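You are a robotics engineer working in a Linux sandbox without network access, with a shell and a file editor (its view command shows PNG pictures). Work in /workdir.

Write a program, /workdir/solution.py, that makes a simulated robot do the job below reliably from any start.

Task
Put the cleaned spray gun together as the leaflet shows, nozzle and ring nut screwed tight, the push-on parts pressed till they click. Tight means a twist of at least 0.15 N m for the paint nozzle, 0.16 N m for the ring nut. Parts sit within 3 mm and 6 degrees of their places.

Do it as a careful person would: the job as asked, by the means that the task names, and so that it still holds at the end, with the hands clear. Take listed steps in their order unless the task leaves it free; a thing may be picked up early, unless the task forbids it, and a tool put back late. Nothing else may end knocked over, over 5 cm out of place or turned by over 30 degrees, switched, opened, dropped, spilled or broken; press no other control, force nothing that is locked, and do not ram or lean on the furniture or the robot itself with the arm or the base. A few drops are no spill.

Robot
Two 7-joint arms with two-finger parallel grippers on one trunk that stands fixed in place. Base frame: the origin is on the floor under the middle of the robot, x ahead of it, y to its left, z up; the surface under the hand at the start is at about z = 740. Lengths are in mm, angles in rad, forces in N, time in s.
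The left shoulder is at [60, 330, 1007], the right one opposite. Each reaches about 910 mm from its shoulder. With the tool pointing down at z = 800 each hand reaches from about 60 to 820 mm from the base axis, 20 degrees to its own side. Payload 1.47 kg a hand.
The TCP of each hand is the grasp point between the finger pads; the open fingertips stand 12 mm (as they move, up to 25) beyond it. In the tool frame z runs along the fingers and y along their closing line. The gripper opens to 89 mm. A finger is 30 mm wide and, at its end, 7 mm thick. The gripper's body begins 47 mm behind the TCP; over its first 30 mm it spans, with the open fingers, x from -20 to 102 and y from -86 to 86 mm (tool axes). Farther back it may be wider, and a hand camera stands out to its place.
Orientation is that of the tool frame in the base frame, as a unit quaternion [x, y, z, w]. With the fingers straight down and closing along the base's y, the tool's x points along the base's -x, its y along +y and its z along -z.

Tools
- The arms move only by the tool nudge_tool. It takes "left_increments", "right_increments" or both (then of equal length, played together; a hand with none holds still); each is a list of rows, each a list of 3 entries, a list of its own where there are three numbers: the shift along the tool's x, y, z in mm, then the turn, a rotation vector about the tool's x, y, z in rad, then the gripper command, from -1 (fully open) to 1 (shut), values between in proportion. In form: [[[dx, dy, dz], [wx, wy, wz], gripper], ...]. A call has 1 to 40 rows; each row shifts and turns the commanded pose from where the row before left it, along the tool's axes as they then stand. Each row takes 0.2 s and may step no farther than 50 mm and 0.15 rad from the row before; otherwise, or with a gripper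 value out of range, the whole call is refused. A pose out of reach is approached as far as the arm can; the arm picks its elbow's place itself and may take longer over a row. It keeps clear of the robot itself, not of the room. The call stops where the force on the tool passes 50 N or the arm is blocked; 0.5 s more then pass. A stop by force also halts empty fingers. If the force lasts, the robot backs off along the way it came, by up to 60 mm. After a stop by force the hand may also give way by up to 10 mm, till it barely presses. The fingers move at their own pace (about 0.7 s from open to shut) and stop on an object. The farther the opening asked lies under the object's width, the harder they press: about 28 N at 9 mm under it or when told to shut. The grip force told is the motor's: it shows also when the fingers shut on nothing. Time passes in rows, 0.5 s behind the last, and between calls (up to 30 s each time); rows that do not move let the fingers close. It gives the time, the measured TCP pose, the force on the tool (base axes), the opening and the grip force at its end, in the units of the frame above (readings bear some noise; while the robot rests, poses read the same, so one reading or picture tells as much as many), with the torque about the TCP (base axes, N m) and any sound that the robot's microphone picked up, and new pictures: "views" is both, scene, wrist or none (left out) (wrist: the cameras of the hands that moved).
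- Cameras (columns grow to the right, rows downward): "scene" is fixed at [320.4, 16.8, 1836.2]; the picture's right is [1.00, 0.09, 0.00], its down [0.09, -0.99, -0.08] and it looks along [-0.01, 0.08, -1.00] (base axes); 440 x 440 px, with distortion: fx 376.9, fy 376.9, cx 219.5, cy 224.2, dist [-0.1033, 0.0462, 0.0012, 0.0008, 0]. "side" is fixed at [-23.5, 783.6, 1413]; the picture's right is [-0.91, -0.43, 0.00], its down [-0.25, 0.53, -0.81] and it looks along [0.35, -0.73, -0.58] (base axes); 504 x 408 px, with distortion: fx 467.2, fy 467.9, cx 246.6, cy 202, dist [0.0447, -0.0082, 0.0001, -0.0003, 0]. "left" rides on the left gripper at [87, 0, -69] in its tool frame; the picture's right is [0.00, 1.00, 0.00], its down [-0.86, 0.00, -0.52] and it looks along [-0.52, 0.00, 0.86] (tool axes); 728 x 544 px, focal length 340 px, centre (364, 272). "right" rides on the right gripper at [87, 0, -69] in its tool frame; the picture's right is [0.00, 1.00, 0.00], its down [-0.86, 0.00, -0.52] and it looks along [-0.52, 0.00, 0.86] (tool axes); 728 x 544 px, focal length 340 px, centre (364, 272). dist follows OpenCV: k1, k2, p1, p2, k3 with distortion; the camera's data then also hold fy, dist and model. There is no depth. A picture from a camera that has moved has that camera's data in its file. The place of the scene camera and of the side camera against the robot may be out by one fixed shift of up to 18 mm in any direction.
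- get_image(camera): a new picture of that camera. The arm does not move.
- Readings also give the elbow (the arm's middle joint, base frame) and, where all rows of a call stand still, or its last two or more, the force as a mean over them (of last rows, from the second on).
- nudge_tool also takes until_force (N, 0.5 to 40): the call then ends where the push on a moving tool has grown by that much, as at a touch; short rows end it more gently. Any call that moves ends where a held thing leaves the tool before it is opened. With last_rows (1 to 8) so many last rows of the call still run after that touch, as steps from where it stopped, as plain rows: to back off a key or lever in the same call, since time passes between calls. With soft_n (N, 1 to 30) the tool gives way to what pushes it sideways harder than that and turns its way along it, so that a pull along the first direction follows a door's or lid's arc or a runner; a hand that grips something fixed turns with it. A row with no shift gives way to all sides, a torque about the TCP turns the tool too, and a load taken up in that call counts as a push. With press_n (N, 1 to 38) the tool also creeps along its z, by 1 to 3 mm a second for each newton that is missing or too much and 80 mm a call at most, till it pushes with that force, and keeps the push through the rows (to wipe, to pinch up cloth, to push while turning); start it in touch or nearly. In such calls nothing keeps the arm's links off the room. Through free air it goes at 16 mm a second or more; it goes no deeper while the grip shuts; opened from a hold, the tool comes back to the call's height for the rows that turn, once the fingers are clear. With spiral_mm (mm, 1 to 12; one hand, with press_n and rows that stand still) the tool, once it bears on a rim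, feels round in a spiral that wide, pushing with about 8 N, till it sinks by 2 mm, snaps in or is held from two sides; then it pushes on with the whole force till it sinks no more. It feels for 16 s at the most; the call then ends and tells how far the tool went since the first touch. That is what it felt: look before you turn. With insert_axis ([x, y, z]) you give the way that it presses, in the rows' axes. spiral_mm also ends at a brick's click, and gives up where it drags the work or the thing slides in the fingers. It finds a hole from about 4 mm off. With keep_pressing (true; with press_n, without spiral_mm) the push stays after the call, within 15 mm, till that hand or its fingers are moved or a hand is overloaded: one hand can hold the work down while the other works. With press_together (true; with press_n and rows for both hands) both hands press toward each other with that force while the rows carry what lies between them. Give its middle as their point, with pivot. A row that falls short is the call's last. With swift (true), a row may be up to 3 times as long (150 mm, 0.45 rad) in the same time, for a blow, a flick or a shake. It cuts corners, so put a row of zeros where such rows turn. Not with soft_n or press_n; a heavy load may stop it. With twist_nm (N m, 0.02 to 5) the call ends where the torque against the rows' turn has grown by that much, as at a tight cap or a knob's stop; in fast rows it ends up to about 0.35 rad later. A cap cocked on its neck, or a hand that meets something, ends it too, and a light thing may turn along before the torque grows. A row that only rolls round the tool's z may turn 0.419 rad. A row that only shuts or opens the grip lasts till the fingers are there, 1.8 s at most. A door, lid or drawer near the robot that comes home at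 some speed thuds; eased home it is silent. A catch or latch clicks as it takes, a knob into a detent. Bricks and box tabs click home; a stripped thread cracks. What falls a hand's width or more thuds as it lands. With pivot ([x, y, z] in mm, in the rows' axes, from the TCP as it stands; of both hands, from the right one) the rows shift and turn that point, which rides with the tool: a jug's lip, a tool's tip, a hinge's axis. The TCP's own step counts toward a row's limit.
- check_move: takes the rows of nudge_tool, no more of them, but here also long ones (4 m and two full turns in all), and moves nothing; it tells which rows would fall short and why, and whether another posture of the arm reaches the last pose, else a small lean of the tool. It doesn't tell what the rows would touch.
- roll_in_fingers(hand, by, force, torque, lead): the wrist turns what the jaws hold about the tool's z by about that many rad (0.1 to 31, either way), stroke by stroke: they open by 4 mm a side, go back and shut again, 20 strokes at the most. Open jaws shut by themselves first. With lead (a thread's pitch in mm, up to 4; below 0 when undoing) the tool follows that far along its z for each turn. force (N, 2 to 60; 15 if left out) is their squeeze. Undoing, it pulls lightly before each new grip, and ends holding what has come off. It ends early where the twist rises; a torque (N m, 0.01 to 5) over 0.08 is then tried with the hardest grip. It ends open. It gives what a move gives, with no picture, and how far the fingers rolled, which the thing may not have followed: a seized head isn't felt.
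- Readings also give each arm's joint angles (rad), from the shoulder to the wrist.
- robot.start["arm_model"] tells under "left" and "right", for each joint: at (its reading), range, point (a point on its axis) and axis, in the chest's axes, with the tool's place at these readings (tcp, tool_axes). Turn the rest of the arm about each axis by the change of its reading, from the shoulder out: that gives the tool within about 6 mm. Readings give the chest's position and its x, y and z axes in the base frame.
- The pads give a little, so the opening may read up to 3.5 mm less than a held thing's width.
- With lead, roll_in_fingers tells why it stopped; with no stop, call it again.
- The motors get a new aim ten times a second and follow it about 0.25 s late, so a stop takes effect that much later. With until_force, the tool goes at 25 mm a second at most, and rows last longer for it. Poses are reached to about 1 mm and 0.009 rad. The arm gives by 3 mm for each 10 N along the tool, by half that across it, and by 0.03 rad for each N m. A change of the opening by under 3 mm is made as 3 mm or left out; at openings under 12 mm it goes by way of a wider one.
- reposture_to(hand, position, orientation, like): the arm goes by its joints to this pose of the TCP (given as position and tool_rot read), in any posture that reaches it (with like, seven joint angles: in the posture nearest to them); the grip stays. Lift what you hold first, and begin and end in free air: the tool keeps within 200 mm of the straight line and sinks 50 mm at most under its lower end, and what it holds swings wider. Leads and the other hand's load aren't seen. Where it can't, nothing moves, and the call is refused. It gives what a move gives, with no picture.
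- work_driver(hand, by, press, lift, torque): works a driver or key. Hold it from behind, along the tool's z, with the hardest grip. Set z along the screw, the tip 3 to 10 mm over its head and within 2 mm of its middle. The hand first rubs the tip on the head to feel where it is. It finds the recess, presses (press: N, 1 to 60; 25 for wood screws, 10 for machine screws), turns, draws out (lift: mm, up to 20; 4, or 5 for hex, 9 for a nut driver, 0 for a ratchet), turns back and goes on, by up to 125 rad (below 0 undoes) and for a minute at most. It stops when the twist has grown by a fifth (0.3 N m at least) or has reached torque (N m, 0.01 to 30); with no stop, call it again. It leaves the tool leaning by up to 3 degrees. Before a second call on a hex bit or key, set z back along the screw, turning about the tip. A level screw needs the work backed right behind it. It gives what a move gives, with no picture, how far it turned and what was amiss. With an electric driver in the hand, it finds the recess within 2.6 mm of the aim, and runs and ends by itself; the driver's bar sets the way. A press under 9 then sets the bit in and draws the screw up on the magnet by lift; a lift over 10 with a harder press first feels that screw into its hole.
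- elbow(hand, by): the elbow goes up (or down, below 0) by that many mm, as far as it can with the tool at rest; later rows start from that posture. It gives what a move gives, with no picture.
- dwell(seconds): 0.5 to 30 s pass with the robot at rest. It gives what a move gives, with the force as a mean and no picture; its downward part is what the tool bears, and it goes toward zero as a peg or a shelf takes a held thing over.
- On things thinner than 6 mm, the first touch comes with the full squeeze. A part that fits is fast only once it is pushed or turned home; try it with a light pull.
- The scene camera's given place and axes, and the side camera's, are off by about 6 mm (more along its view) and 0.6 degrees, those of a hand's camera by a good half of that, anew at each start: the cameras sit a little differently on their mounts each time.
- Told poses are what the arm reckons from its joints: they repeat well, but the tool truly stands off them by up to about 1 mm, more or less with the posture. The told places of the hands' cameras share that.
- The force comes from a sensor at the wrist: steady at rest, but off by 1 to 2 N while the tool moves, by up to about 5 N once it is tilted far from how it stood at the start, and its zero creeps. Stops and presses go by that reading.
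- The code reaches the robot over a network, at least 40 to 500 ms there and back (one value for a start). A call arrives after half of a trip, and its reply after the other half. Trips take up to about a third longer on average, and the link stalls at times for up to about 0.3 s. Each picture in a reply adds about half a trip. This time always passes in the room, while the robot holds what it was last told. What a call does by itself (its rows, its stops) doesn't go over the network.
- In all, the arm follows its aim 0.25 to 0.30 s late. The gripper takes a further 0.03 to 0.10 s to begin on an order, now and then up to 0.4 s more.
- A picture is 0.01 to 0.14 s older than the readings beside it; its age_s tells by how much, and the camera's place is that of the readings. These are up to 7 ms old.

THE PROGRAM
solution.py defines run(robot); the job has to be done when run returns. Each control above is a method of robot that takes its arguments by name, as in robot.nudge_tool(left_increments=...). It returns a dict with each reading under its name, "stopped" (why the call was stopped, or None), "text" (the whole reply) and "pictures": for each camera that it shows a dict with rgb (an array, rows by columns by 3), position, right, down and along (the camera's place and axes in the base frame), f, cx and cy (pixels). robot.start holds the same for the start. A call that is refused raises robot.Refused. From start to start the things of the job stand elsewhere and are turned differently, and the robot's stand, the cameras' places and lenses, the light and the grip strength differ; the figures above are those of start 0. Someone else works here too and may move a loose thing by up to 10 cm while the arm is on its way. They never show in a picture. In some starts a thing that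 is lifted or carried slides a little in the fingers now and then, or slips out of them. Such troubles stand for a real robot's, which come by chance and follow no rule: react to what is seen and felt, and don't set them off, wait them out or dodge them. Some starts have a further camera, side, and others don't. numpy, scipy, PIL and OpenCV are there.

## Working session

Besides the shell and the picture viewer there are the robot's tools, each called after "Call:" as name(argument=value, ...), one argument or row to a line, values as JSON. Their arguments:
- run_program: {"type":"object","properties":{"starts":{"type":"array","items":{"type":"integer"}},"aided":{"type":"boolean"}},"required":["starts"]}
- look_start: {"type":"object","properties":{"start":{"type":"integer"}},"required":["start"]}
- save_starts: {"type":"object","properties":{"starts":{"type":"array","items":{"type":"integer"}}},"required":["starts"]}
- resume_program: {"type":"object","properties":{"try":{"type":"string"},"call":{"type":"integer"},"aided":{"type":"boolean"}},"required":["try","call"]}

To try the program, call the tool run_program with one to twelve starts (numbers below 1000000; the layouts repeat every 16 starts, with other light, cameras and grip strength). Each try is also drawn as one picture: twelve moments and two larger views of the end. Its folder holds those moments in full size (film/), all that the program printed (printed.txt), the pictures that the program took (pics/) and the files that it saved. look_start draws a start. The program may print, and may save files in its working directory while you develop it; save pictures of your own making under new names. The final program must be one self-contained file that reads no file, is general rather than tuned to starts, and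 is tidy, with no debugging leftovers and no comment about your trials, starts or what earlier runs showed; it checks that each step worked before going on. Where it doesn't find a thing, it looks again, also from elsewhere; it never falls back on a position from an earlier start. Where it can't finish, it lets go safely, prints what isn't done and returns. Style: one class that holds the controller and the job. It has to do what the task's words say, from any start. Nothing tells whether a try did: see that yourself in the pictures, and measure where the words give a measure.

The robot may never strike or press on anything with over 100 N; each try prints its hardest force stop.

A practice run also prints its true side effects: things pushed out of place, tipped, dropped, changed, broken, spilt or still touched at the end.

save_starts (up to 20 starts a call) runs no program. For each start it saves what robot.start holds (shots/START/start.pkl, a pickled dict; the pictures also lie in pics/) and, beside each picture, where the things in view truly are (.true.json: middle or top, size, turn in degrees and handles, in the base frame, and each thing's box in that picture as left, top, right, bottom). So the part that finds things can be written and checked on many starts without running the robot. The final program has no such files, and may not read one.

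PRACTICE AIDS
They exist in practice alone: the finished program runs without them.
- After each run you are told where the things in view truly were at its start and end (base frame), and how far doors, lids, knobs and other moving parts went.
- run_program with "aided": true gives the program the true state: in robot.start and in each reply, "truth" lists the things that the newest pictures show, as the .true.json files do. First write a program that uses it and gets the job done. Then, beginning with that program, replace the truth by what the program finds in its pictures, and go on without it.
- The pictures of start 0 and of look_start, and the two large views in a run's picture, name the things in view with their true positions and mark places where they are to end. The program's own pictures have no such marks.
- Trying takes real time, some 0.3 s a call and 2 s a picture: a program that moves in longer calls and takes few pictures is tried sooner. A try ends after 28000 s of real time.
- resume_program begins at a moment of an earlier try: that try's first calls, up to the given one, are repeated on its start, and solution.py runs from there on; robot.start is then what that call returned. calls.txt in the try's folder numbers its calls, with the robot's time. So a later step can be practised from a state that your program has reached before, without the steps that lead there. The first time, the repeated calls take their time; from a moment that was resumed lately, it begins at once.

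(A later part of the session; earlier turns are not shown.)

```bash
cd /workdir && cat src/e_controller.py src/f_bench.py src/g_finding.py
```

```text
class Hold(NamedTuple):
    """A part in the fingers; poses are in the tool frame."""
    name: str
    pose: np.ndarray
    seen: np.ndarray    # as a picture alone gives it, less surely along the line of sight
    score: float        # how well that picture agreed


class Setback(Exception):
    """A step didn't work out."""


class Assembler:
    """Drives both arms and puts the spray gun together."""

    def __init__(self, robot):
        self.robot = robot
        self.reading = dict(robot.start)
        self.arm_model = robot.start["arm_model"]
        self.bias = {hand: np.zeros(3) for hand in HANDS}
        self.aim = {hand: self.tool(hand) for hand in HANDS}
        self.opening = {hand: OPEN for hand in HANDS}
        self.correction = {hand: np.eye(4) for hand in HANDS}
        self.offset = {hand: np.zeros(3) for hand in HANDS}
        self.parked = set()
        self.hand = "left"      # the hand at work
        self.hold = None
        self.clicked = False
        self.gun = None
        self.leaflet = []
        self.loose = {}         # poses of the parts on the bench
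        self.strayed = {}       # where the missing ones were last known
        self.trusted = set()    # the ones that were missed, but found in their old place
        self.fitted = {}        # poses of the parts on the gun
        self.done = []

    # ------------------------------------------------------------ readings

    def call(self, name, **arguments):
        reply = getattr(self.robot, name)(**arguments)
        self.reading.update(reply)
        self.clicked |= any(sound in str(reply.get("heard")) for sound in ("snap", "click"))
        return reply

    def tool(self, hand):
        turn = Rotation.from_quat(self.reading[hand + "_tool_rot"]).as_rotvec()
        return frame(self.reading[hand + "_position"] + self.bias[hand], turn)

    def width(self, hand):
        return self.reading[hand + "_grip_width"]

    def force(self, hand):
        return np.array(self.reading[hand + "_contact_force"])

    def look(self, hand):
        """A view from the hand's camera, whose pose also gives the best reading of the tool's."""
        picture = self.call("get_image", camera=hand)["pictures"][hand]
        view = make_view(picture, self.offset[hand], self.correction[hand], self.width(hand))
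        self.aim[hand] = view["tool"]
        self.bias[hand] = view["tool"][:3, 3] - self.reading[hand + "_position"]
        return view

    # ------------------------------------------------------------ motion

    def bearing(self, hand, tool):
        """The direction from the shoulder to the wrist."""
        x, y, _ = apply(tool, (0, 0, -247)) - self.arm_model[hand]["point"][0]
        return np.arctan2(y, x)

    def grip_command(self, hand):
        return float(np.clip(1 - 2 * self.opening[hand] / OPEN, -1, 1))

    def path(self, hand, waypoints, step, turn_step):
        """Poses through the waypoints, turning the way round that keeps the wrist off its stop."""
        wrist = np.sign(self.arm_model[hand]["axis"][6][2]) * self.reading[hand + "_joint angles"][6]
        poses = [self.aim[hand]]
        for goal in waypoints:
            start = poses[-1]
            (lean0, azimuth0), (lean1, azimuth1) = lean_and_azimuth(start), lean_and_azimuth(goal)
            swept = wrap(self.bearing(hand, goal) - self.bearing(hand, start))
            turn = wrap(azimuth1 - azimuth0)
            if abs(turn) > 0.3:
                turn = wrap(wrist + turn - swept) - wrist + swept
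            wrist += turn - swept
            shift = goal[:3, 3] - start[:3, 3]
            count = int(np.ceil(max(norm(shift) / step, (abs(turn) + norm(lean1 - lean0)) / turn_step, 0.5)))
            poses += [frame(start[:3, 3] + t * shift, lean0 + t * (lean1 - lean0))
                      @ pointing_down((0, 0, 0), azimuth0 + t * turn) for t in np.arange(1, count + 1) / count]
            if count > 2 and goal is not waypoints[-1]:
                poses.append(goal)
        return poses

    def rows(self, hand, poses):
        changes = [inv(a) @ b for a, b in zip(poses, poses[1:])]
        return [[change[:3, 3].tolist(), turn_of(change).tolist(), self.grip_command(hand)] for change in changes]

    def reachable(self, hand, waypoints):
        rows = self.rows(hand, self.path(hand, waypoints, 150.0, 0.5))
        try:
            return "every row is in reach" in self.robot.check_move(**{hand + "_increments": rows})["text"]
        except self.robot.Refused:
            return False

    def move(self, hand, waypoints, step=45.0, **options):
        """Go through the waypoints; tells whether the hand got to the last."""
        self.parked.discard(hand)
        rows = self.rows(hand, self.path(hand, waypoints, step, 0.14))
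        for first in range(0, len(rows), 40):
            reply = self.call("nudge_tool", **{hand + "_increments": rows[first:first + 40]}, **options)
            if reply["stopped"]:
                break
        goal, tool = waypoints[-1], self.tool(hand)
        miss = inv(goal) @ tool
        arrived = not reply["stopped"] and norm(miss[:3, 3]) < 6 and norm(turn_of(miss)) < 0.04
        self.aim[hand] = goal if arrived else tool
        return arrived

    def shift(self, hand, by):
        """One step of the commanded pose, which the hand needn't follow; tells whether it ran to its end."""
        poses = self.aim[hand], shifted(self.aim[hand], by)
        stopped = self.call("nudge_tool", **{hand + "_increments": self.rows(hand, poses)})["stopped"]
        self.aim[hand] = self.tool(hand) if stopped else poses[1]
        return not stopped

    def grip(self, hand, width):
        self.opening[hand] = width
        self.call("nudge_tool", **{hand + "_increments": self.rows(hand, [np.eye(4)] * 2)})
        return self.width(hand)

    def reposture(self, hand, position, lean=0.0):
        """Go by the joints to a pose high over the table, with the elbow up and the wrist mid-range."""
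        goal = pointing_down(position, 0.0, lean)
        sense = np.sign(self.arm_model[hand]["axis"][0][2])
        like = [sense * self.bearing(hand, goal), -0.7, 0.0, 2.4, 0.0, 1.2, 0.0]
        self.call("reposture_to", hand=hand, position=list(map(float, position)), like=like,
                  orientation=Rotation.from_matrix(goal[:3, :3]).as_quat().tolist())
        self.aim[hand] = self.tool(hand)
        self.parked.discard(hand)

    def park(self, hand):
        if hand not in self.parked:
            self.move(hand, [raised(self.aim[hand], 1070)])
            self.reposture(hand, (380, 420 if hand == "left" else -400, 1090))
            self.parked.add(hand)

    # ------------------------------------------------------------ the gun

    def find_gun(self, view):
        guesses = [frame(spot, yaw * UP) @ frame((0, y, 0)) for spot in teal_spots(view)
                   for yaw in radians([0, -15, 15, -30, 30]) for y in (-50, 0, 50)]
        return stand_on_table(GUN + GUN_REST, guesses, view)

    def find_leaflet(self, view):
        """Find the leaflet that stands behind the gun, to keep clear of it."""
        guesses = [self.gun @ frame((x, y, 0), yaw * UP) for x in (120, 180, 240) for y in range(-150, 101, 50)
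                   for yaw in radians(np.arange(-24, 25, 4))]
        pose, score = stand_on_table(LEAFLET, guesses, view)
        self.leaflet = placed(LEAFLET_ROOM, pose) if score > 0.3 else []
        return pose, score

    def calibrate(self, hand):
        """Look at the gun from round about, to learn where it stands and how the camera sits on its mount."""
        sightings = []
        ahead = self.bearing(hand, pointing_down(self.gun[:3, 3], 0))
        for azimuth, lean in ((0, 0), (60, 25), (120, 0), (120, 25), (-60, 25), (-120, 0), (-120, 25)):
            azimuth, lean = ahead + radians(azimuth), radians(lean)
            goal = pointing_down(self.gun[:3, 3] + 195 * UP, azimuth, lean) @ frame((40 * lean, 0, 0))
            self.move(hand, [goal])
            view = self.look(hand)
            pose = slide(GUN, self.gun, view, 24, cover=placed(GUN_REST, self.gun))[0]
            pose = fit(GUN, pose, [view], (10, 10, 10, 0.03, 0.03, 0.03), placed(GUN_REST, pose),
                       (6, 4, 3, 2, 1.5, 1.5))
            if support(GUN, pose, [view], placed(GUN_REST, pose))[0] > 0.35:
                sightings.append((view["told"], inv(view["pose"]) @ pose))
        if len(sightings) < 4:
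            raise Setback("the gun isn't seen clearly")
        self.correction[hand], gun = hand_eye(sightings, self.gun)
        return gun

    # ------------------------------------------------------------ finding the parts

    def cover(self, without=None):
        """What may hide a part."""
        shape = placed(GUN + GUN_REST[1:] + HOLDERS, self.gun)
        for name, pose in {**self.loose, **self.fitted}.items():
            if name != without:
                shape += placed(PARTS[name].shape, pose)
        return shape

    def resting_poses(self, name, pose):
        """Yield poses near one in which a part may rest, each with the tilt that it leaves open."""
        middle, axis = middle_of(name, pose), pose[:3, 2]

        def set_along(direction):
            return frame(middle, swing(axis, direction * np.sign(axis @ direction))) @ shifted(pose, -middle)

        if name in IN_HOLDER:
            home = self.gun @ IN_HOLDER[name]
            miss = middle_of(name, home) - middle
            if norm(miss) < 8 and abs(axis @ home[:3, 2]) > 0.97:
                yield shifted(set_along(home[:3, 2]), miss * UP), 0.03 if name == "cup gasket" else 0.005
                return
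        for way, tilt in [(set_along(UP), 0.001)] * int(abs(axis[2]) > 0.8) + [(pose, 0.1)]:
            gap = distances(packed(self.floor()), apply(way, skin(name)), 10).min()
            if abs(gap) < 7:
                yield shifted(way, -gap * UP), tilt

    def locate(self, name, pose, views):
        """The pose of a part that lies about as given, and the views' support for it, less if it couldn't rest so."""
        shape, cover, floor = PARTS[name].shape, self.cover(name), packed(self.floor())
        if name == "air cap":
            pose = max(spun(pose, 10)[:18], key=lambda turned_pose: support(shape[1:], turned_pose, views)[0])
        pose = fit(shape, pose, views, (4, 4, 1, 0.1, 0.1, 0.15), cover, (4, 3, 2))
        found = []
        for resting, tilt in self.resting_poses(name, pose):
            resting = fit(shape, resting, views, (4, 4, 0.1, tilt, tilt, 0.1), cover, (3, 2, 1.5))
            doubt = 0 if tilt < 0.1 else 0.03 * (abs(resting[2, 2]) > 0.8) + 0.12 * (not rests(name, resting, floor))
            found.append((resting, support(shape, resting, views, cover)[0] - doubt))
        if not found:
            pose = fit(shape, pose, views, (4, 4, 4, 0.15, 0.15, 0.15), cover)
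            found.append((pose, support(shape, pose, views, cover)[0] - 0.1))
        return max(found, key=lambda item: item[1])

    def spots(self, names, views):
        """For each part, the places on the bench at which the views agree best on its colour."""
        grid = np.stack(np.meshgrid(np.arange(-228, 350, 3.0), np.arange(-398, 560, 3.0), 16), -1)[:, :, 0]
        points = apply(self.gun, grid.reshape(-1, 3))
        cover = hull(self.cover(), 2) + placed(SCREWS + NEIGHBOURS, self.gun) + self.leaflet
        votes, voters = np.zeros((len(names), len(points))), np.full(len(points), 0.3)
        for view in views:
            weights = 1 - norm(points[:, :2] - view["pose"][:2, 3], axis=1) / 330
            near = np.flatnonzero(weights > 0)
            pixels = project(view, points[near])[0]
            seen = in_sight(view, onto_level(view, pixels, self.gun[2, 3] + 2), cover, 20)
            near, pixels = near[seen], pixels[seen]
            voters[near] += weights[near]
            votes[:, near] += weights[near] * [tinted(view, name, pixels) for name in names]
        found = {}
        for name, shares in zip(names, votes / voters):
            size = max(PARTS[name].width, (PARTS[name].width + length_of(name)) / 2)
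            shares = cv2.GaussianBlur(shares.reshape(grid.shape[:2]) ** 2, (0, 0), size / 9)
            least = max(0.004, shares.max() * (0.02 if TINTS[name] is GREY else 0.1))
            peaks = np.flatnonzero((shares == cv2.dilate(shares, np.ones((11, 11)))) & (shares > least))
            found[name] = points[peaks[np.argsort(-shares.ravel()[peaks])[:8]]]
        return found

    def guesses(self, name, spot):
        """The poses in which a part may lie about a spot."""
        floor, poses = packed(self.floor()), []
        for attitude in attitudes(name):
            pose = shifted(attitude, spot - apply(attitude, skin(name))[:, 2].min() * UP)
            for _ in range(3):
                pose = shifted(pose, -distances(floor, apply(pose, skin(name)), 30).min() * UP)
            poses.append(pose)
        return poses

    def recognise(self, name, guesses, views):
        """How well the nearest views show a part near one of the guesses, in outline and colour, and its pose."""
        shape, middle = PARTS[name].shape, middle_of(name, guesses[0])
        cover = [solid for solid in self.cover(name) if distances(packed([solid]), middle[None], 110)[0] < 110]
        around = middle + surface([block((-12, -12, 12), (12, 12, 13))], 12)
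        views = sorted(views, key=lambda view: norm(view["pose"][:2, 3] - middle[:2])
                       + 300 * (1 - in_sight(view, around, cover, 30).mean()))[:3]
        swept = [sweep(shape[:1], guess, views, 10 + length_of(name) / 8, cover) for guess in guesses]
        others = packed(self.obstacles(name)[len(hull(GUN[:4])):])
        found = [(0.0, guesses[0])]
        for guess, _ in sorted(swept, key=lambda item: -item[1])[:3] + swept[:1]:
            pose, score = self.locate(name, guess, views)
            pose = right_way_round(name, pose, views)
            if distances(others, apply(pose, skin(name)), 1).min() > -3:
                found.append((score + overlap(name, pose, views, cover) / 2 + 0.04 * (pose[2, 2] > 0.8), pose))
        return max(found, key=lambda item: item[0])
```

```bash
cd /workdir && cat src/h_planning.py src/i_handling.py
```

```text
    # ------------------------------------------------------------ planning

    def floor(self):
        return placed(TABLE + MATS + HOLDERS + GUN_REST[:1], self.gun)

    def obstacles(self, without=None):
        shape = placed(hull(GUN[:4]) + GUN_REST[1:] + NEIGHBOURS, self.gun) + self.leaflet
        for name, pose in {**self.loose, **self.fitted}.items():
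            if name != without:
                shape += placed(hull(PARTS[name].shape), pose)
        return shape

    def awkwardness(self, hand, tool):
        """A cost for a leaning tool, a wrist near its stop and a reach across to the other side."""
        lean = lean_of(tool)
        twist = np.degrees(abs(wrap(lean_and_azimuth(tool)[1] - self.bearing(hand, tool))))
        across = tool[1, 3] * (-1 if hand == "left" else 1)
        return lean / 12 + (lean / 35) ** 2 + twist / 300 + (max(twist - 110, 0) / 25) ** 2 + max(across + 50, 0) / 150

    def seatings(self, hand, name, held):
        """Yield (cost, tool pose) for letting go of a held part on the gun, cheapest first."""
        part = PARTS[name]
        seat = self.gun @ part.seat @ frame((0, 0, part.short))
        poses = [seat, seat @ frame(turn=(0, 0, np.pi))] if name == "air cap" else spun(seat)
        tools = [pose @ inv(held) for pose in poses]
        solids = packed(self.obstacles(name) + self.floor())

        def cost(tool):
            way = [shifted(tool, back * seat[:3, 2]) for back in (5, part.lead + 15)] + [backed(tool, RETREAT)]
            return crowding(clearance(solids, way, part.width + 8)), tool

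        return cheapest([(self.awkwardness(hand, tool), tool) for tool in tools if lean_of(tool) < 100], cost)

    def free_spot(self, name):
        """A level place on the bench with room all round."""
        spots = apply(self.gun, [(x, y, 0) for x in range(-160, 121, 20) for y in range(-180, 401, 20)])
        circle = np.array([(np.cos(a), np.sin(a), 0) for a in np.arange(0, 6.2, 0.52)]) * (length_of(name) / 2 + 25)
        around = (spots[:, None] + circle + 40 * UP).reshape(-1, 3)
        heights = 40 - distances(packed(self.floor()), around, 45).reshape(len(spots), -1)
        room = distances(packed(self.obstacles(name) + placed(HOLDERS, self.gun)), spots + 20 * UP, 90)
        best = (room - 50 * np.ptp(heights, axis=1) - 0.03 * norm(spots - self.gun[:3, 3], axis=1)).argmax()
        return spots[best] + heights[best].max() * UP

    def layings(self, hand, name, held, spot):
        """Yield (cost, tool pose) for setting a held part down at a spot, as near to its seat's bearing as may be."""
        part = PARTS[name]
        radius, length = norm(skin(name)[:, :2], axis=1).max(), length_of(name)
        poses = [frame(spot + radius * UP, (0, 0, yaw)) @ frame(turn=(np.pi / 2, 0, 0)) @ frame(-length / 2 * UP)
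                 for yaw in radians(np.arange(0, 360, 45))] if name not in RUBBER else []
        poses += [frame(spot)] if length < 3 * radius else []
        options = []
        for pose in poses:
            turn = angle_between(pose[:3, 2], (self.gun @ part.seat)[:3, 2])
            tools = [turned_pose @ inv(held) for turned_pose in spun(pose)]
            options += [(self.awkwardness(hand, tool) + 2 * turn, tool) for tool in tools if tool[2, 2] < -0.45]
        solids, floor = packed(self.obstacles(name)), packed(self.floor())

        def cost(tool):
            if clearance(floor, [shifted(tool, UP)], part.width + 6) < 0:
                return np.inf, None
            return crowding(clearance(solids, [tool, backed(tool, RETREAT)], part.width + 10)), tool

        return cheapest(options, cost)

    def grasps(self, name, direct):
        """Yield (cost, (hand, grasp, hold, goal)) for a loose part, best first; goal: on the gun if direct."""
        part, pose = PARTS[name], self.loose[name]
        shape = self.obstacles(name)
        solids, floor, everything = packed(shape), packed(self.floor()), packed(shape + self.floor())
        middle, spot = middle_of(name, pose)[None], None if direct else self.free_spot(name)

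        @lru_cache(None)
        def onward(hand, slant, index):
            held = holds(name, slant)[0][index]
            goals = self.seatings(hand, name, held) if direct else self.layings(hand, name, held, spot)
            return next(goals, (np.inf, None))

        def cost(option):
            hand, slant, turned_pose = option
            index = firmest_hold(name, turned_pose, slant, everything, direct)
            if index is None:
                return np.inf, None
            held, firmness = holds(name, slant)[0][index], holds(name, slant)[1][index]
            tool = turned_pose @ inv(held)
            hover = backed(tool, HOVER)
            way = [backed(tool, by) for by in (0, 20, 40)] + [shifted(hover, up * UP) for up in (0, 40, 80, 140)]
            way += [shifted(tool, up * UP) for up in (25, 60, 100)]
            extra = crowding(clearance(solids, way, part.width + 10))
            if extra == np.inf or clearance(floor, [backed(tool, 4)], part.width + 10) < 1:
                return np.inf, None
            extra += 8 * (1 - firmness) + 3 * hidden(shape, middle, (hover @ MOUNT)[:3, 3])[0]
            return extra + onward(hand, slant, index)[0], (hand, tool, held, onward(hand, slant, index)[1])

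        options = []
        for way_up in [pose, reversed_pose(name, pose)] if name in REVERSIBLE else [pose]:
            for slant in range(-90, 91, 15) if direct else range(-180, 180, 15):
                for turned_pose in spun(way_up):
                    tool = turned_pose @ inv(holds(name, slant)[0][0])
                    if lean_of(tool) < 50:
                        options += [(self.awkwardness(hand, tool), (hand, slant, turned_pose)) for hand in HANDS]
        return cheapest(options, cost)

    def plan_pick(self, name):
        """The hand, its pose and its hold for taking a part, and whether that hold can put it on the gun."""
        for direct, limit in ((True, 16), (False, 30), (True, 40)):
            for cost, (hand, tool, held, goal) in islice(self.grasps(name, direct), 25):
                if cost > limit:
                    break
                self.take_over(hand)
                hover = backed(tool, HOVER)
                if self.reachable(hand, [raised(hover, HIGH), hover, tool, raised(tool, HIGH), raised(goal, HIGH), goal]):
                    return hand, tool, held, direct
        raise Setback("there is no way to take it")

    def route(self, hand, goal):
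        """Waypoints to a goal, by the lowest height at which the hand and its load clear everything."""
        start, hold = self.aim[hand], self.hold
        solids = packed(self.obstacles() + self.floor())
        load = apply(hold.pose, surface(PARTS[hold.name].shape, 6)) if hold else np.zeros((1, 3))

        def room(tool):
            return clearance(solids, [tool], self.width(hand), distances(solids, apply(tool, load), 15).min())

        needed = min(room(start), room(goal)) - 1
        for height in TABLE_HEIGHT + np.arange(135, 340, 25):
            waypoints = [raised(start, height), raised(goal, height), goal]
            if all(room(tool) >= needed for tool in self.path(hand, waypoints, 25, 0.2)):
                break
        return waypoints

    def take_over(self, hand):
        """Give the work to a hand, and get the other out of its way."""
        self.park(HANDS[hand == "left"])
        self.hand = hand

    def go(self, hand, waypoints):
        """Move through free air, slowly with a rubber ring."""
        if not self.move(hand, waypoints, 15 if self.hold and self.hold.name in RUBBER else 40):
            raise Setback("the hand didn't get there")

    def travel(self, hand, goal):
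        self.take_over(hand)
        self.go(hand, self.route(hand, goal))

    # ------------------------------------------------------------ taking and holding

    def pick(self, name):
        """Take a loose part; tells whether the hold is one that can put it on the gun."""
        part = PARTS[name]
        hand, tool, held, direct = self.plan_pick(name)
        pose = planned = self.loose[name] = tool @ held
        views = [self.overlook(hand, middle_of(name, pose))]
        self.watch(views[0], name)
        self.grip(hand, part.width + 10)
        for back in (HOVER, 25):
            self.go(hand, self.route(hand, backed(tool, back)) if back == HOVER else [backed(tool, back)])
            views.append(self.look(hand))
            self.watch(views[-1], name)
            self.loose[name] = self.locate(name, pose, views)[0]
            tool, pose = onto(pose, self.loose[name]) @ tool, self.loose[name]
            if norm(pose[:3, 3] - planned[:3, 3]) > 5 or angle_between(pose[:3, 2], planned[:3, 2]) > 0.15:
                raise Setback("it doesn't lie as planned")
        if not self.move(hand, [tool], 4, until_force=3):
            self.strayed[name] = self.loose.pop(name)
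            raise Setback("the fingers met something")
        self.close_on(hand, name)
        self.go(hand, [shifted(self.aim[hand], 40 * UP)])
        self.held_in(self.look(hand))
        return direct

    def close_on(self, hand, name):
        """Grip a part and see how it sits, while the floor still vouches for its height."""
        part = PARTS[name]
        expected = inv(self.tool(hand)) @ self.loose[name]
        for width in RUBBER[name][:1] if name in RUBBER else (part.width - 3, 0):
            self.grip(hand, width)
        view = self.look(hand)
        middle, axis = apply(expected, np.mean(part.zone) * UP) * (1, 0, 1), expected[:3, 2]
        expected = frame(middle, swing(axis, axis * (1, 0, 1))) @ frame(turn=turn_of(expected))
        expected = expected @ frame(-np.mean(part.zone) * UP)
        cover = self.cover(name)
        pose = fit(part.shape, view["tool"] @ expected, [view], (1, 0.5, 0.05, 0.005, 0.005, 0.02), cover,
                   axes=view["tool"][:3, :3])
        pose = inv(view["tool"]) @ pose
        self.hold = Hold(name, pose, *self.in_fingers(name, pose, view, cover))
        del self.loose[name]
        self.held_in(view)

    def in_fingers(self, name, guess, view, cover=()):
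        """A held part's pose in the tool frame as one view gives it, and the view's support for that."""
        shape, axes = PARTS[name].shape, view["tool"][:3, :3]
        spin = 0.1 if name == "air cap" else 0.02
        pose = slide(shape, view["tool"] @ guess, view, 10, axes[:, 0], cover)[0]
        pose = fit(shape, pose, [view], (3, 0.5, 3, 0.01, 0.15, spin), cover, (5, 4, 3, 2, 1.5, 1.5), axes,
                   view["tool"] @ guess)
        return inv(view["tool"]) @ pose, support(shape, pose, [view], cover)[0]

    def held_in(self, view):
        """Where the held part is; follows it if it has slid in the fingers, and gives it up if it has left them."""
        hold, width = self.hold, self.width(self.hand)
        name, part, cover = hold.name, PARTS[hold.name], self.cover(hold.name)
        seen, score = self.in_fingers(name, hold.seen, view, cover)
        if score < 0.75 * hold.score:
            grip = apply(hold.seen, np.mean(part.zone) * UP)
            guesses = [frame(grip + (x, 0, z), (0, turn, 0)) @ frame(-grip) @ hold.seen
                       for x in (-8, 0, 8) for z in (-8, 0, 8, 16) for turn in radians(np.arange(-75, 76, 15))]
            slid = [slide(part.shape, view["tool"] @ guess, view, 14, view["tool"][:3, 0], cover) for guess in guesses]
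            fits = [self.in_fingers(name, inv(view["tool"]) @ pose, view, cover)
                    for pose, _ in sorted(slid, key=lambda item: -item[1])[:4]]
            seen, score = max(fits + [(seen, score + 0.03)], key=lambda item: item[1])
        if width < part.width - 4 and name not in RUBBER or score < 0.55 * hold.score and name in RUBBER:
            self.strayed[name], self.hold = view["tool"] @ hold.pose, None
            raise Setback("it isn't in the fingers")
        ends = np.outer((0, length_of(name)), UP)
        moved = apply(seen, ends) - apply(hold.seen, ends)
        sight = apply(seen, ends) - MOUNT[:3, 3]
        across = norm(np.cross(moved, sight), axis=1) / norm(sight, axis=1)
        if across.max() > 0.6 or norm(moved, axis=1).max() > 2.5 or angle_between(seen[:3, 2], hold.seen[:3, 2]) > 0.06:
            self.hold = Hold(name, seen @ inv(hold.seen) @ hold.pose, seen, hold.score)
        return view["tool"] @ self.hold.pose

    def let_go(self, hand):
        """Open the fingers and draw back; gives the pose in which the part was left."""
        name, pose = self.hold.name, self.tool(hand) @ self.hold.pose
        self.grip(hand, max(PARTS[name].width, self.width(hand)) + 9)
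        self.hold, self.strayed[name] = None, pose
        self.move(hand, [backed(self.aim[hand], RETREAT)], 15)
        return pose

    def lay_down(self, hand):
        """Set the held part down on a free spot."""
        name = self.hold.name
        spot = self.free_spot(name)
        ways = (tool for _, tool in islice(self.layings(hand, name, self.hold.pose, spot), 12)
                if self.reachable(hand, self.route(hand, tool)))
        tool = next(ways, frame(spot + 30 * UP) @ frame(turn=turn_of(self.aim[hand])))
        self.travel(hand, shifted(tool, 25 * UP))
        pose = self.held_in(self.look(hand))
        gap = min(apply(pose, skin(name))[:, 2].min() - spot[2], 60)
        self.move(hand, [shifted(self.aim[hand], -(gap + (-1 if name in RUBBER else 15)) * UP)], 1.5, until_force=3)
        self.let_go(hand)

    # ------------------------------------------------------------ putting on

    def seat_in(self, view, name, load):
        """The seat of a part as a view shows the gun; the stem's is wherever the spring has come to stand."""
        shape, cover = list(GUN), placed(GUN_REST, self.gun) + load
        for other, pose in self.fitted.items():
            if other == "suction tube":
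                shape += placed(PARTS[other].shape, PARTS[other].seat)
            else:
                cover += placed(PARTS[other].shape, pose)
        gun = fit(shape, self.gun, [view], (1, 1, 0.2, 0.002, 0.002, 0.002), cover, (4, 3, 2, 1.5))
        seat = gun @ PARTS[name].seat
        if name == "valve stem":
            top = apply(self.fitted["valve spring"], length_of("valve spring") * UP)
            seat = shifted(seat, (top - self.gun[:3, 3]) * (1, 1, 0))
        return seat

    def bring(self, hand):
        """Carry the held part to its seat's axis and line it up there; gives the seat."""
        name, part = self.hold.name, PARTS[self.hold.name]
        axis = (self.gun @ part.seat)[:3, 2]
        for _, tool in islice(self.seatings(hand, name, self.hold.pose), 12):
            goal = shifted(tool, (part.lead + 16 - part.short) * axis)
            if self.reachable(hand, self.route(hand, goal) + [tool]):
                break
        else:
            self.lay_down(hand)
            raise Setback("it can't be put on as it is held")
        planned = self.hold.pose
        self.travel(hand, goal)
        for _ in range(5):
            view = self.look(hand)
            pose = self.held_in(view)
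            if angle_between(planned[:3, 2], self.hold.pose[:3, 2]) > 0.2:
                raise Setback("it has turned in the fingers")
            seat = self.seat_in(view, name, placed(part.shape, pose))
            goal = seat @ frame((0, 0, part.lead + 4))
            correction = onto(pose, goal)
            if name == "air cap":
                yaw = wrap(turn_of(inv(goal) @ correction @ pose)[2], np.pi)
                correction = goal @ frame(turn=-yaw * UP) @ inv(goal) @ correction
            self.go(hand, [correction @ self.aim[hand]])
            if norm(goal[:3, 3] - pose[:3, 3]) < 1.0:
                break
        return seat

    def height(self, hand, seat):
        """How far the held part is over its seat."""
        return (inv(seat) @ self.tool(hand) @ self.hold.pose)[2, 3]

    def insert(self, hand, seat):
        """Lead the held part in till it bears, feeling for the way where it lands on a rim."""
        name, part, axis = self.hold.name, PARTS[self.hold.name], seat[:3, 2]
        depth = self.height(hand, seat) - (part.short if name in RUBBER else part.short - 2)
        self.move(hand, [shifted(self.aim[hand], -depth * axis)], 1.0, until_force=2.5)
        self.held_in(self.look(hand))
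        if self.height(hand, seat) > part.guided and name not in RUBBER:
            self.call("nudge_tool", **{hand + "_increments": self.rows(hand, [np.eye(4)] * 3)}, press_n=10,
                      spiral_mm=3, insert_axis=(-axis @ self.aim[hand][:3, :3]).tolist())
            self.held_in(self.look(hand))
        if self.height(hand, seat) > part.guided:
            self.move(hand, [shifted(self.aim[hand], (part.lead + 16 - self.height(hand, seat)) * axis)], 5)
            raise Setback("it doesn't go on")

    def push(self, hand, way, force):
        """Push along a direction, step by step, till a click or the force is reached, and ease off."""
        start, at, unloaded = self.aim[hand], self.tool(hand)[:3, 3], self.force(hand)
        gone = 0.0
        for _ in range(25):
            if self.clicked or (unloaded - self.force(hand)) @ way > force or gone > 9 or not self.shift(hand, 1.3 * way):
                break
            gone = (self.tool(hand)[:3, 3] - at) @ way
        self.move(hand, [shifted(start, (gone - 0.5) * way)], 5)

    def put_on(self, hand):
        """Put the held part on the gun and see that it sits there."""
        name, part = self.hold.name, PARTS[self.hold.name]
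        self.clicked = False
        seat = self.bring(hand)
        self.insert(hand, seat)
        if name in PUSH_ON and abs(seat[2, 2]) < 0.5:
            self.push(hand, -seat[:3, 2], 26)
        left = self.let_go(hand)
        self.check_seat(name, self.look(hand), part.guided if name in PUSH_ON or name in PITCH else 2.5, left)

    def check_seat(self, name, view, leeway, left=None):
        """See that a part is on its seat, or no more than the leeway over it; gives how far over it is."""
        part, cover = PARTS[name], self.cover(name)
        leeway = part.guided if name == "cup gasket" and left is not None else leeway
        seat = self.seat_in(view, name, placed(part.shape, self.gun @ part.seat))
        play = 1.5 if name in ("air filter", "valve spring", "valve stem") else 0.4
        fits = []
        for height in np.arange(0, part.guided + 6, 3.0):
            guess = seat @ frame((0, 0, height))
            pose = fit(part.shape, guess, [view], (play, play, 3, 0.04, 0.04, 0.1), cover, axes=seat[:3, :3])
            fits.append((pose, support(part.shape, pose, [view], cover)[0] - 0.003 * height))
        pose, score = max(fits, key=lambda item: item[1])
        miss = inv(seat) @ pose
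        height, tilt = middle_of(name, miss)[2] - length_of(name) / 2, np.degrees(angle_between(miss[:3, 2], UP))
        print('  seat', name, 'score %.2f height %.1f tilt %.1f' % (score, height, tilt), miss[:2, 3], 'yaw', np.degrees(turn_of(miss)[2]).round(1))
        self.fitted.pop(name, None)
        if score < 0.25 or not -2.5 < height < leeway or tilt > (8 if play > 1 else 5):
            self.strayed[name] = pose
            raise Setback("it doesn't sit in its place")
        self.strayed.pop(name, None)
        self.fitted[name] = pose
        return height

    # ------------------------------------------------------------ making fast

    def over_seat(self, hand, name, height, width):
        """A tool pose whose fingers end at a height on the part's axis; beside a level axis they hang down."""
        seat = self.gun @ PARTS[name].seat
        point, axis = apply(seat, height * UP), seat[:3, 2]
        if axis[2] < 0.5:
            return pointing_down(point + 15 * axis + (fingertip(width) - 7) * UP, np.arctan2(axis[1], axis[0]))
        solids = packed(self.obstacles(name))
        tools = [pointing_down(point + fingertip(width) * UP, azimuth) for azimuth in radians(np.arange(0, 360, 15))]
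        return min(tools, key=lambda tool: self.awkwardness(hand, tool)
                   + min(crowding(clearance(solids, [shifted(tool, 3 * UP)], width)), 99))

    def press(self, hand, name, width, force):
        """Press a part home with the fingers."""
        axis = (self.gun @ PARTS[name].seat)[:3, 2]
        tool = self.over_seat(hand, name, length_of(name) + PARTS[name].guided + 3, width)
        self.grip(hand, width)
        self.travel(hand, tool)
        self.look(hand)
        self.move(hand, [tool, shifted(tool, -(PARTS[name].guided + 5) * axis)], 1.0, until_force=2.5)
        self.push(hand, -axis, force)
        self.move(hand, [shifted(self.aim[hand], 6 * axis)], 5)
        self.move(hand, [backed(self.aim[hand], RETREAT)], 15)
        self.grip(hand, max(width, PARTS[name].width + 9))

    def screw(self, hand, name):
        """Turn a threaded part down till it is tight."""
        part, pitch = PARTS[name], PITCH[name]
        height = (inv(self.gun @ part.seat) @ self.fitted[name])[2, 3]
        tool = self.over_seat(hand, name, height + max(part.ledge[0], 1.5), part.width + 14)
        tool = shifted(tool, (fingertip(part.width) - fingertip(part.width + 14)) * UP)
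        self.grip(hand, part.width + 14)
        self.travel(hand, backed(tool, RETREAT))
        seat = self.seat_in(self.look(hand), name, [])
        self.go(hand, [shifted(tool, seat[:3, 3] - (self.gun @ part.seat)[:3, 3])])
        tight = False
        for _ in range(3):
            reply = self.call("roll_in_fingers", hand=hand, by=14, force=15, torque=TIGHT, lead=pitch)
            tight = "rose to the torque" in str(reply["stopped"])
            if reply["stopped"]:
                break
        self.look(hand)
        self.opening[hand] = part.width + 14
        self.move(hand, [backed(self.aim[hand], RETREAT)], 15)
        if not tight:
            raise Setback("it doesn't get tight")

    def make_fast(self, hand, name):
        """Click, screw or smooth a part home, as its kind asks."""
        if name in PUSH_ON:
            if not self.clicked:
                self.press(hand, name, 0, 32)
            if not self.clicked:
                raise Setback("it doesn't click")
        elif name in PITCH:
            self.screw(hand, name)
        elif name == "cup gasket":
            self.press(hand, name, RUBBER[name][1], 5)
        else:
            return
        self.check_seat(name, self.look(hand), 2.0)
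```

```bash
cd /workdir && cat src/j_job.py src/z_run.py devbase.py build.py
```

```text
    # ------------------------------------------------------------ the job

    def set_up(self):
        """Find the gun, learn how both cameras sit, and look the bench over."""
        self.take_over("left")
        self.grip("left", OPEN)
        for position in ((420, 100), (420, -50), (420, 300), (520, 100)):
            self.reposture("left", (*position, 1060), LOOKING)
            view = self.look("left")
            self.gun, score = self.find_gun(view)
            if score > 0.3:
                break
        else:
            raise Setback("the gun isn't in sight")
        for hand in HANDS:
            self.take_over(hand)
            self.go(hand, [pointing_down(self.gun[:3, 3] + 320 * UP, 0)])
            gun = self.calibrate(hand)
            if hand == "left":
                self.gun = gun
                self.find_leaflet(dict(view, pose=view["told"] @ self.correction[hand]))
            else:
                self.offset[hand] = self.gun[:3, 3] - gun[:3, 3]
        self.strayed = {name: None for name in PARTS}
        self.search()

    def regroup(self, name):
        """After a setback: see whether the hand still has the part, and lift it clear."""
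        hand = self.hand
        try:
            view = self.look(hand)
            if self.hold:
                self.held_in(view)
        except Setback:
            self.grip(hand, max(self.width(hand), PARTS[name].width) + 9)
        if not self.hold and self.aim[hand][2, 3] < HIGH:
            self.move(hand, [backed(self.aim[hand], 30)], 15)

    def mount(self, name):
        """Get one part onto the gun and fast, trying anew after each setback."""
        self.trusted.clear()
        setback = None
        for _ in range(ATTEMPTS):
            try:
                if name not in self.fitted and not self.hold:
                    self.search(name)
                if name not in self.fitted and not self.hold and not self.pick(name):
                    self.lay_down(self.hand)
                    continue
                if name not in self.fitted:
                    self.put_on(self.hand)
                self.make_fast(self.hand, name)
                return
            except Setback as error:
                setback = error
                print('SETBACK', name, error)
                self.regroup(name)
        raise Setback(f"{name}: {setback}")

    def stand_clear(self):
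        """Set down what is still held and take both hands away."""
        if self.hold:
            try:
                self.lay_down(self.hand)
            except Setback:
                self.regroup(self.hold.name if self.hold else next(iter(PARTS)))
        for hand in (self.hand, HANDS[self.hand == "left"]):
            self.park(hand)

    def assemble(self):
        try:
            self.set_up()
            for name in PARTS:
                self.mount(name)
                self.done.append(name)
            print("The spray gun is put together.")
        except (Setback, self.robot.Refused) as error:
            print(f"Stopped ({error}). Not done: {', '.join(name for name in PARTS if name not in self.done)}.")
        self.stand_clear()


def run(robot):
    Assembler(robot).assemble()
import os,pickle,sys,time,traceback
np.set_printoptions(suppress=True,precision=2,linewidth=200)
class Dev(Assembler):
    n=0; calls=0; verbose=True
    def __init__(s,robot):
        s.out=sys.stdout; sys.stdout=open('log.txt','w',buffering=1); os.makedirs('my',exist_ok=True); s.t0=time.time()
        robot.start.setdefault('arm_model',None)
        super().__init__(robot)
    def look(s,hand,tag=''):
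        v=super().look(hand); p=s.reading['pictures'][hand]; s.truth=s.reading.get('truth'); s.n+=1
        q=dict(p); q['rgb']=None
        tag=tag or '_'+sys._getframe(1).f_code.co_name+'_'+getattr(s,'now','')
        name=f'my/{s.n:03d}{tag}'
        cv2.imwrite(name+'.png',np.asarray(p['rgb'])[:,:,::-1])
        pickle.dump(dict(pic=q,truth=s.truth,hand=hand,width=s.width(hand),offset=s.offset[hand],correction=s.correction[hand],gun=s.gun,tool=s.tool(hand),loose=dict(s.loose),fitted=dict(s.fitted),held=tuple(s.hold) if s.hold else None,leaflet=s.leaflet),open(name+'.pkl','wb'))
        if s.verbose: print('look',hand,name)
        v['n']=s.n
        return v
    def call(s,name,**k):
        r=super().call(name,**k); s.calls+=1
        if name not in('get_image',):
            import re
            extra=[l for l in r['text'].split('\n') if not re.match(r'(time|left|right|chest|stops so far)[ _:]',l) and l.strip()]
            if extra: print('   >>',name,' | '.join(extra)[:400])
        return r
    def reachable(s,h,w):
        s.calls+=1; ok=super().reachable(h,w)
        if not ok: print('unreachable',h,[(p[:3,3].round().tolist(),np.degrees(lean_and_azimuth(p)[1]).round()) for p in w[-3:]])
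        return ok
    def checkpoint(s,name):
        s.call('dwell',seconds=0.5)
        pickle.dump({k:v for k,v in s.__dict__.items() if k not in('robot','out','reading')},open(f'my/ck_{name}.ck','wb'));print('CHECKPOINT',name,s.calls,s.reading['time'])
    def restore(s,f):
        s.__dict__.update(pickle.load(open(f,'rb')));s.t0=time.time()
    def true(s,name,show=True):
        t=[t for t in s.truth or [] if t['name']==name]
        if t and show: print('TRUTH',name,np.array(t[0]['centre'])-s.gun[:3,3],'foot/top',np.array(t[0]['foot_top_z'])-740,'tilt',t[0]['tilt'],'yaw',t[0]['yaw'])
        return t[0] if t else None
    def move(s,h,w,*a,**k):
        ok=super().move(h,w,*a,**k)
        if s.verbose or not ok: print('move',h,ok,w[-1][:3,3],s.tool(h)[:3,3]-w[-1][:3,3],s.force(h),k or '',s.reading['stopped'] or '',s.reading[h+'_joint angles'] if not ok else '')
        return ok
    def grip(s,h,w):
        r=super().grip(h,w)
        if s.verbose: print('grip',h,round(w,1),r,s.reading[h+'_grasp_force'],s.force(h))
        return r
import glob,sys
src=''.join(open(f).read() for f in sorted(glob.glob('/workdir/src/[a-y]_*.py')))
if len(sys.argv)>1: src+='\n\n'+open('/workdir/devbase.py').read()+open(sys.argv[1]).read()
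else: src+=open('/workdir/src/z_run.py').read()
open('/workdir/solution.py','w').write(src); compile(src,'s','exec'); print(src.count('\n'),'lines')
```

```bash
cd /workdir && cat tmp/d6.py tmp/common.py tmp/off.py tmp/t19.py tmp/t20.py lg; ls runs; cat tmp/ov.py tmp/crop.py
```

```text
def run(robot):
    j=Dev(robot);j.verbose=False
    try:
        j.take_over('left');j.grip('left',OPEN)
        j.reposture('left',(420,100,1060),0.54)
        v=j.look('left','_top'); j.gun,sc=j.find_gun(v); print(j.gun[:3,3],turn_of(j.gun),sc,time.time()-j.t0)
        for h,ys in(('left',(100,250,400)),('right',(-80,-250))):
            j.take_over(h)
            j.go(h,[pointing_down(j.gun[:3,3]+(0,0,320),0)])
            g=j.calibrate(h);print(h,j.correction[h][:3,3],turn_of(j.correction[h])*1000,g[:3,3],turn_of(g)*1000,time.time()-j.t0)
            if h=='left': j.gun=g
            else: j.offset[h]=j.gun[:3,3]-g[:3,3]
            j.move(h,[shifted(j.aim[h],50*UP)])
            for x,yy in((80,ys),(-90,ys[::-1])):
                for y in yy:
                    p=apply(j.gun,(x,y,215));p[0]=max(p[0],360)
                    j.move(h,[pointing_down(p,0,0.54)]);j.look(h,'_survey')
        print(time.time()-j.t0,j.reading['time'])
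    except Exception: traceback.print_exc(file=sys.stdout)
import sys,pickle,time,glob,os
_src=''.join(open(f).read() for f in sorted(glob.glob('/workdir/src/[a-c]_*.py')))
exec(compile(_src,'src','exec'))
np.set_printoptions(suppress=True,precision=2,linewidth=170)
MOUNT0=frame((86.75,0,-69.45))@frame(turn=(0,-0.5435,0))@frame(turn=(0,0,np.pi/2))
def overlay(view,shape,cover=(),size=330,pad=1.25,rot=False,label='',colour=(0,255,0),gain=1.0,centre=None,span=None):
    pts,px,n,w=outline(view,shape,cover,2.0)
    allp=project(view,surface(shape,8))[0]
    c=(allp.min(0)+allp.max(0))/2 if centre is None else centre;r=np.ptp(allp,axis=0).max()/2*pad if span is None else span
    s=size/(2*r)*(-1 if rot else 1)
    M=np.array([[s,0,size/2-s*c[0]],[0,s,size/2-s*c[1]]])
    im=cv2.warpAffine((255*(np.clip(view['rgb']/255,0,1))**(1/gain)).astype(np.uint8)[:,:,::-1],M,(size,size),flags=cv2.INTER_CUBIC)
    for p in px@M[:,:2].T+M[:,2]: cv2.circle(im,(int(round(p[0]*16)),int(round(p[1]*16))),12,colour,-1,cv2.LINE_AA,4)
    cv2.putText(im,label,(4,14),0,0.45,(0,255,255),1)
    return im
def tile(ims,cols,out):
    ims=list(ims)
    while len(ims)%cols: ims.append(np.zeros_like(ims[0]))
    cv2.imwrite(out,np.vstack([np.hstack(ims[i:i+cols]) for i in range(0,len(ims),cols)]))
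def load(f,width=None):
    d=pickle.load(open(f[:-4]+'.pkl','rb'));p=dict(d['pic']);p['rgb']=cv2.imread(f[:-4]+'.png')[:,:,::-1]
    v=make_view(p,d.get('offset',np.zeros(3)),d['correction'],d['width']);v['d']=d;v['file']=f;return v
def full(n): return [k for k in PARTS if k.split()[1]==n][0]
def truth_pose(t):
    n=t['name'];h=t['size'][2];c=np.array(t['centre'],float);yaw=radians(t['yaw'])
    P=frame(c,(0,0,yaw))@frame(turn=(radians(t['tilt']),0,0)) if t['tilt']>45 else frame(c,(0,0,yaw))
    if n in('tube strainer','cup gasket'): P=P@frame(turn=(np.pi,0,0))
    return P@frame((0,0,-h/2))
def survey(d):
    vs=[load(f) for f in sorted(glob.glob(d+'/my/*survey.png'))];T={}
    for v in vs: T.update({t['name']:t for t in v['d']['truth']})
    return vs,T,vs[0]['d']['gun']
STARTS=sorted(glob.glob('/workdir/runs/02[12]_start*'))
exec(open('/workdir/tmp/common.py').read())
exec(compile(''.join(open(f).read() for f in sorted(glob.glob('/workdir/src/[d-y]_*.py'))),'src2','exec'))
def bench(d):
    vs,T,gun=survey(d);j=Assembler.__new__(Assembler);j.gun=gun;j.loose={};j.fitted={};j.strayed={};j.leaflet=[];j.trusted=set();j.done=[]
    if 'leaflet' in T:
        t=T['leaflet'];j.leaflet=placed(LEAFLET_ROOM,frame((*t['centre'][:2],740),(0,0,radians(t['yaw']+90)))@frame((-96,0,0)))
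    P=apply(gun,[(x,y,0) for x in range(-220,150,12) for y in range(-390,440,12)])
    for v in vs: v['tints']=tints(v,P[in_sight(v,P,placed(GUN+GUN_REST+MATS,gun))])
    return j,vs,T
exec(open('/workdir/tmp/off.py').read())
def err(n,pose,T,j):
    t=T[n];e=middle_of(n,pose)-t['centre']-(j.gun[:3,3]-np.round(j.gun[:3,3]/5)*5)
    tilt=np.degrees(angle_between(pose[:3,2],UP));tt=t['tilt'] if n not in('tube strainer','cup gasket') else 180-t['tilt']
    if n in REVERSIBLE: tilt,tt=min(tilt,180-tilt),min(tt,180-tt)
    return e,tilt-tt
if __name__=='__main__':
  R=[]
  for d in STARTS[int(sys.argv[1])::2]:
    j,vs,T=bench(d);t0=time.time()
    for n in IN_HOLDER:
        s,p=j.recognise(n,[j.gun@IN_HOLDER[n]],vs);e=0;R.append((d[-2:],n,-1,s,e,*err(n,p,T,j)));j.loose[n]=p
    for names in ([n for n in PARTS if n not in IN_HOLDER and TINTS[n] is not GREY],['air filter','valve spring','valve stem']):
        S=j.spots(names,vs);best={}
        for n in names:
            for k,spot in enumerate(S[n]):
                s,p=j.recognise(n,j.guesses(n,spot),vs);e=0;R.append((d[-2:],n,k,s,e,*err(n,p,T,j)))
                if s>best.get(n,(0,))[0]: best[n]=(s,p)
        j.loose.update({n:p for n,(s,p) in best.items()})
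    print(d,time.time()-t0,flush=True)
  pickle.dump(R,open('tmp/R%s.pkl'%sys.argv[1],'wb'))
import pickle,numpy as np
np.set_printoptions(suppress=True,precision=2,linewidth=200)
R=pickle.load(open('tmp/R0.pkl','rb'))+pickle.load(open('tmp/R1.pkl','rb'))
for n in dict.fromkeys(r[1] for r in R):
    rs=[r for r in R if r[1]==n];good=[r for r in rs if np.linalg.norm(r[5])<6 and abs(r[6])<12];bad=[r for r in rs if not(np.linalg.norm(r[5])<6 and abs(r[6])<12)]
    g=np.array([r[3:5] for r in good]);b=sorted(bad,key=lambda r:-r[3])[:3]
    print('%-14s'%n,len({r[0] for r in good}),'good min',g.min(0),'med',np.median(g,0),'err',np.abs([r[5] for r in good]).max(0),'tilt %.1f'%np.abs([r[6] for r in good]).max(),'| bad',' '.join('%s#%d %.2f/%.2f d%.0f t%.0f;'%(r[0],r[2],r[3],r[4],np.linalg.norm(r[5]),r[6]) for r in b))
#!/bin/bash
sed -e 's/stopped in row \([0-9]*\).*changed by as much.*got/STOP\1/' -e 's/; the commanded pose[^[]*//' runs/$1*/log.txt | cut -c1-${2:-220}
002_start0
003_start0
004_start0
005_start3
006_start3
007_start0
008_start3
009_start3
010_start3
011_start3
012_start3
013_start3
014_start3
015_start3
016_start3
017_start3
018_start3
019_start3
020_start3
021_start16
021_start17
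021_start18
021_start19
021_start20
021_start21
021_start22
021_start23
022_start24
022_start25
022_start26
022_start27
022_start28
022_start29
022_start30
022_start31
# ov.py out cols size files...  : overlays of held part (green) and gun/fitted (cyan)
exec(open('/workdir/tmp/common.py').read())
out,cols,size=sys.argv[1],int(sys.argv[2]),int(sys.argv[3]);ims=[]
plain='plain' in sys.argv
for f in [a for a in sys.argv[4:] if a!='plain']:
    v=load(f);d=v['d'];n=f[:-4].split('_')[-1]
    try: n=full(n)
    except Exception: n=None
    if d['held']: n=d['held'][0];pose=v['tool']@d['held'][1]
    elif n in d['loose']: pose=d['loose'][n]
    else: pose=d['fitted'].get(n,d['gun']@PARTS[n].seat)
    sh=placed(PARTS[n].shape,pose)
    im=overlay(v,sh,size=size,pad=1.9,label=f.split('/')[-1][:-4],gain=1.3,cover=[block((-9e3,)*3,(9e3,)*3)] if plain else ())
    ims.append(im)
tile(ims,cols,out)
import sys,cv2,numpy as np
# crop.py out cols scale file:x0,y0,x1,y1[:r] ...
out,cols,scale=sys.argv[1],int(sys.argv[2]),float(sys.argv[3])
ims=[]
for a in sys.argv[4:]:
    p=a.split(':'); p[0]=__import__('glob').glob(p[0])[0]; im=cv2.imread(p[0])
    if len(p)>2: im=im[::-1,::-1]
    x0,y0,x1,y1=map(int,p[1].split(','))
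    im=cv2.resize(im[y0:y1,x0:x1],None,fx=scale,fy=scale,interpolation=cv2.INTER_CUBIC)
    cv2.putText(im,p[0].split('/')[-1][:-4],(5,18),0,0.55,(0,255,255),2)
    ims.append(im)
H=max(i.shape[0] for i in ims);W=max(i.shape[1] for i in ims)
ims=[cv2.copyMakeBorder(i,0,H-i.shape[0],0,W-i.shape[1],0) for i in ims]
while len(ims)%cols: ims.append(np.zeros_like(ims[0]))
cv2.imwrite(out,np.vstack([np.hstack(ims[i:i+cols]) for i in range(0,len(ims),cols)]))
```

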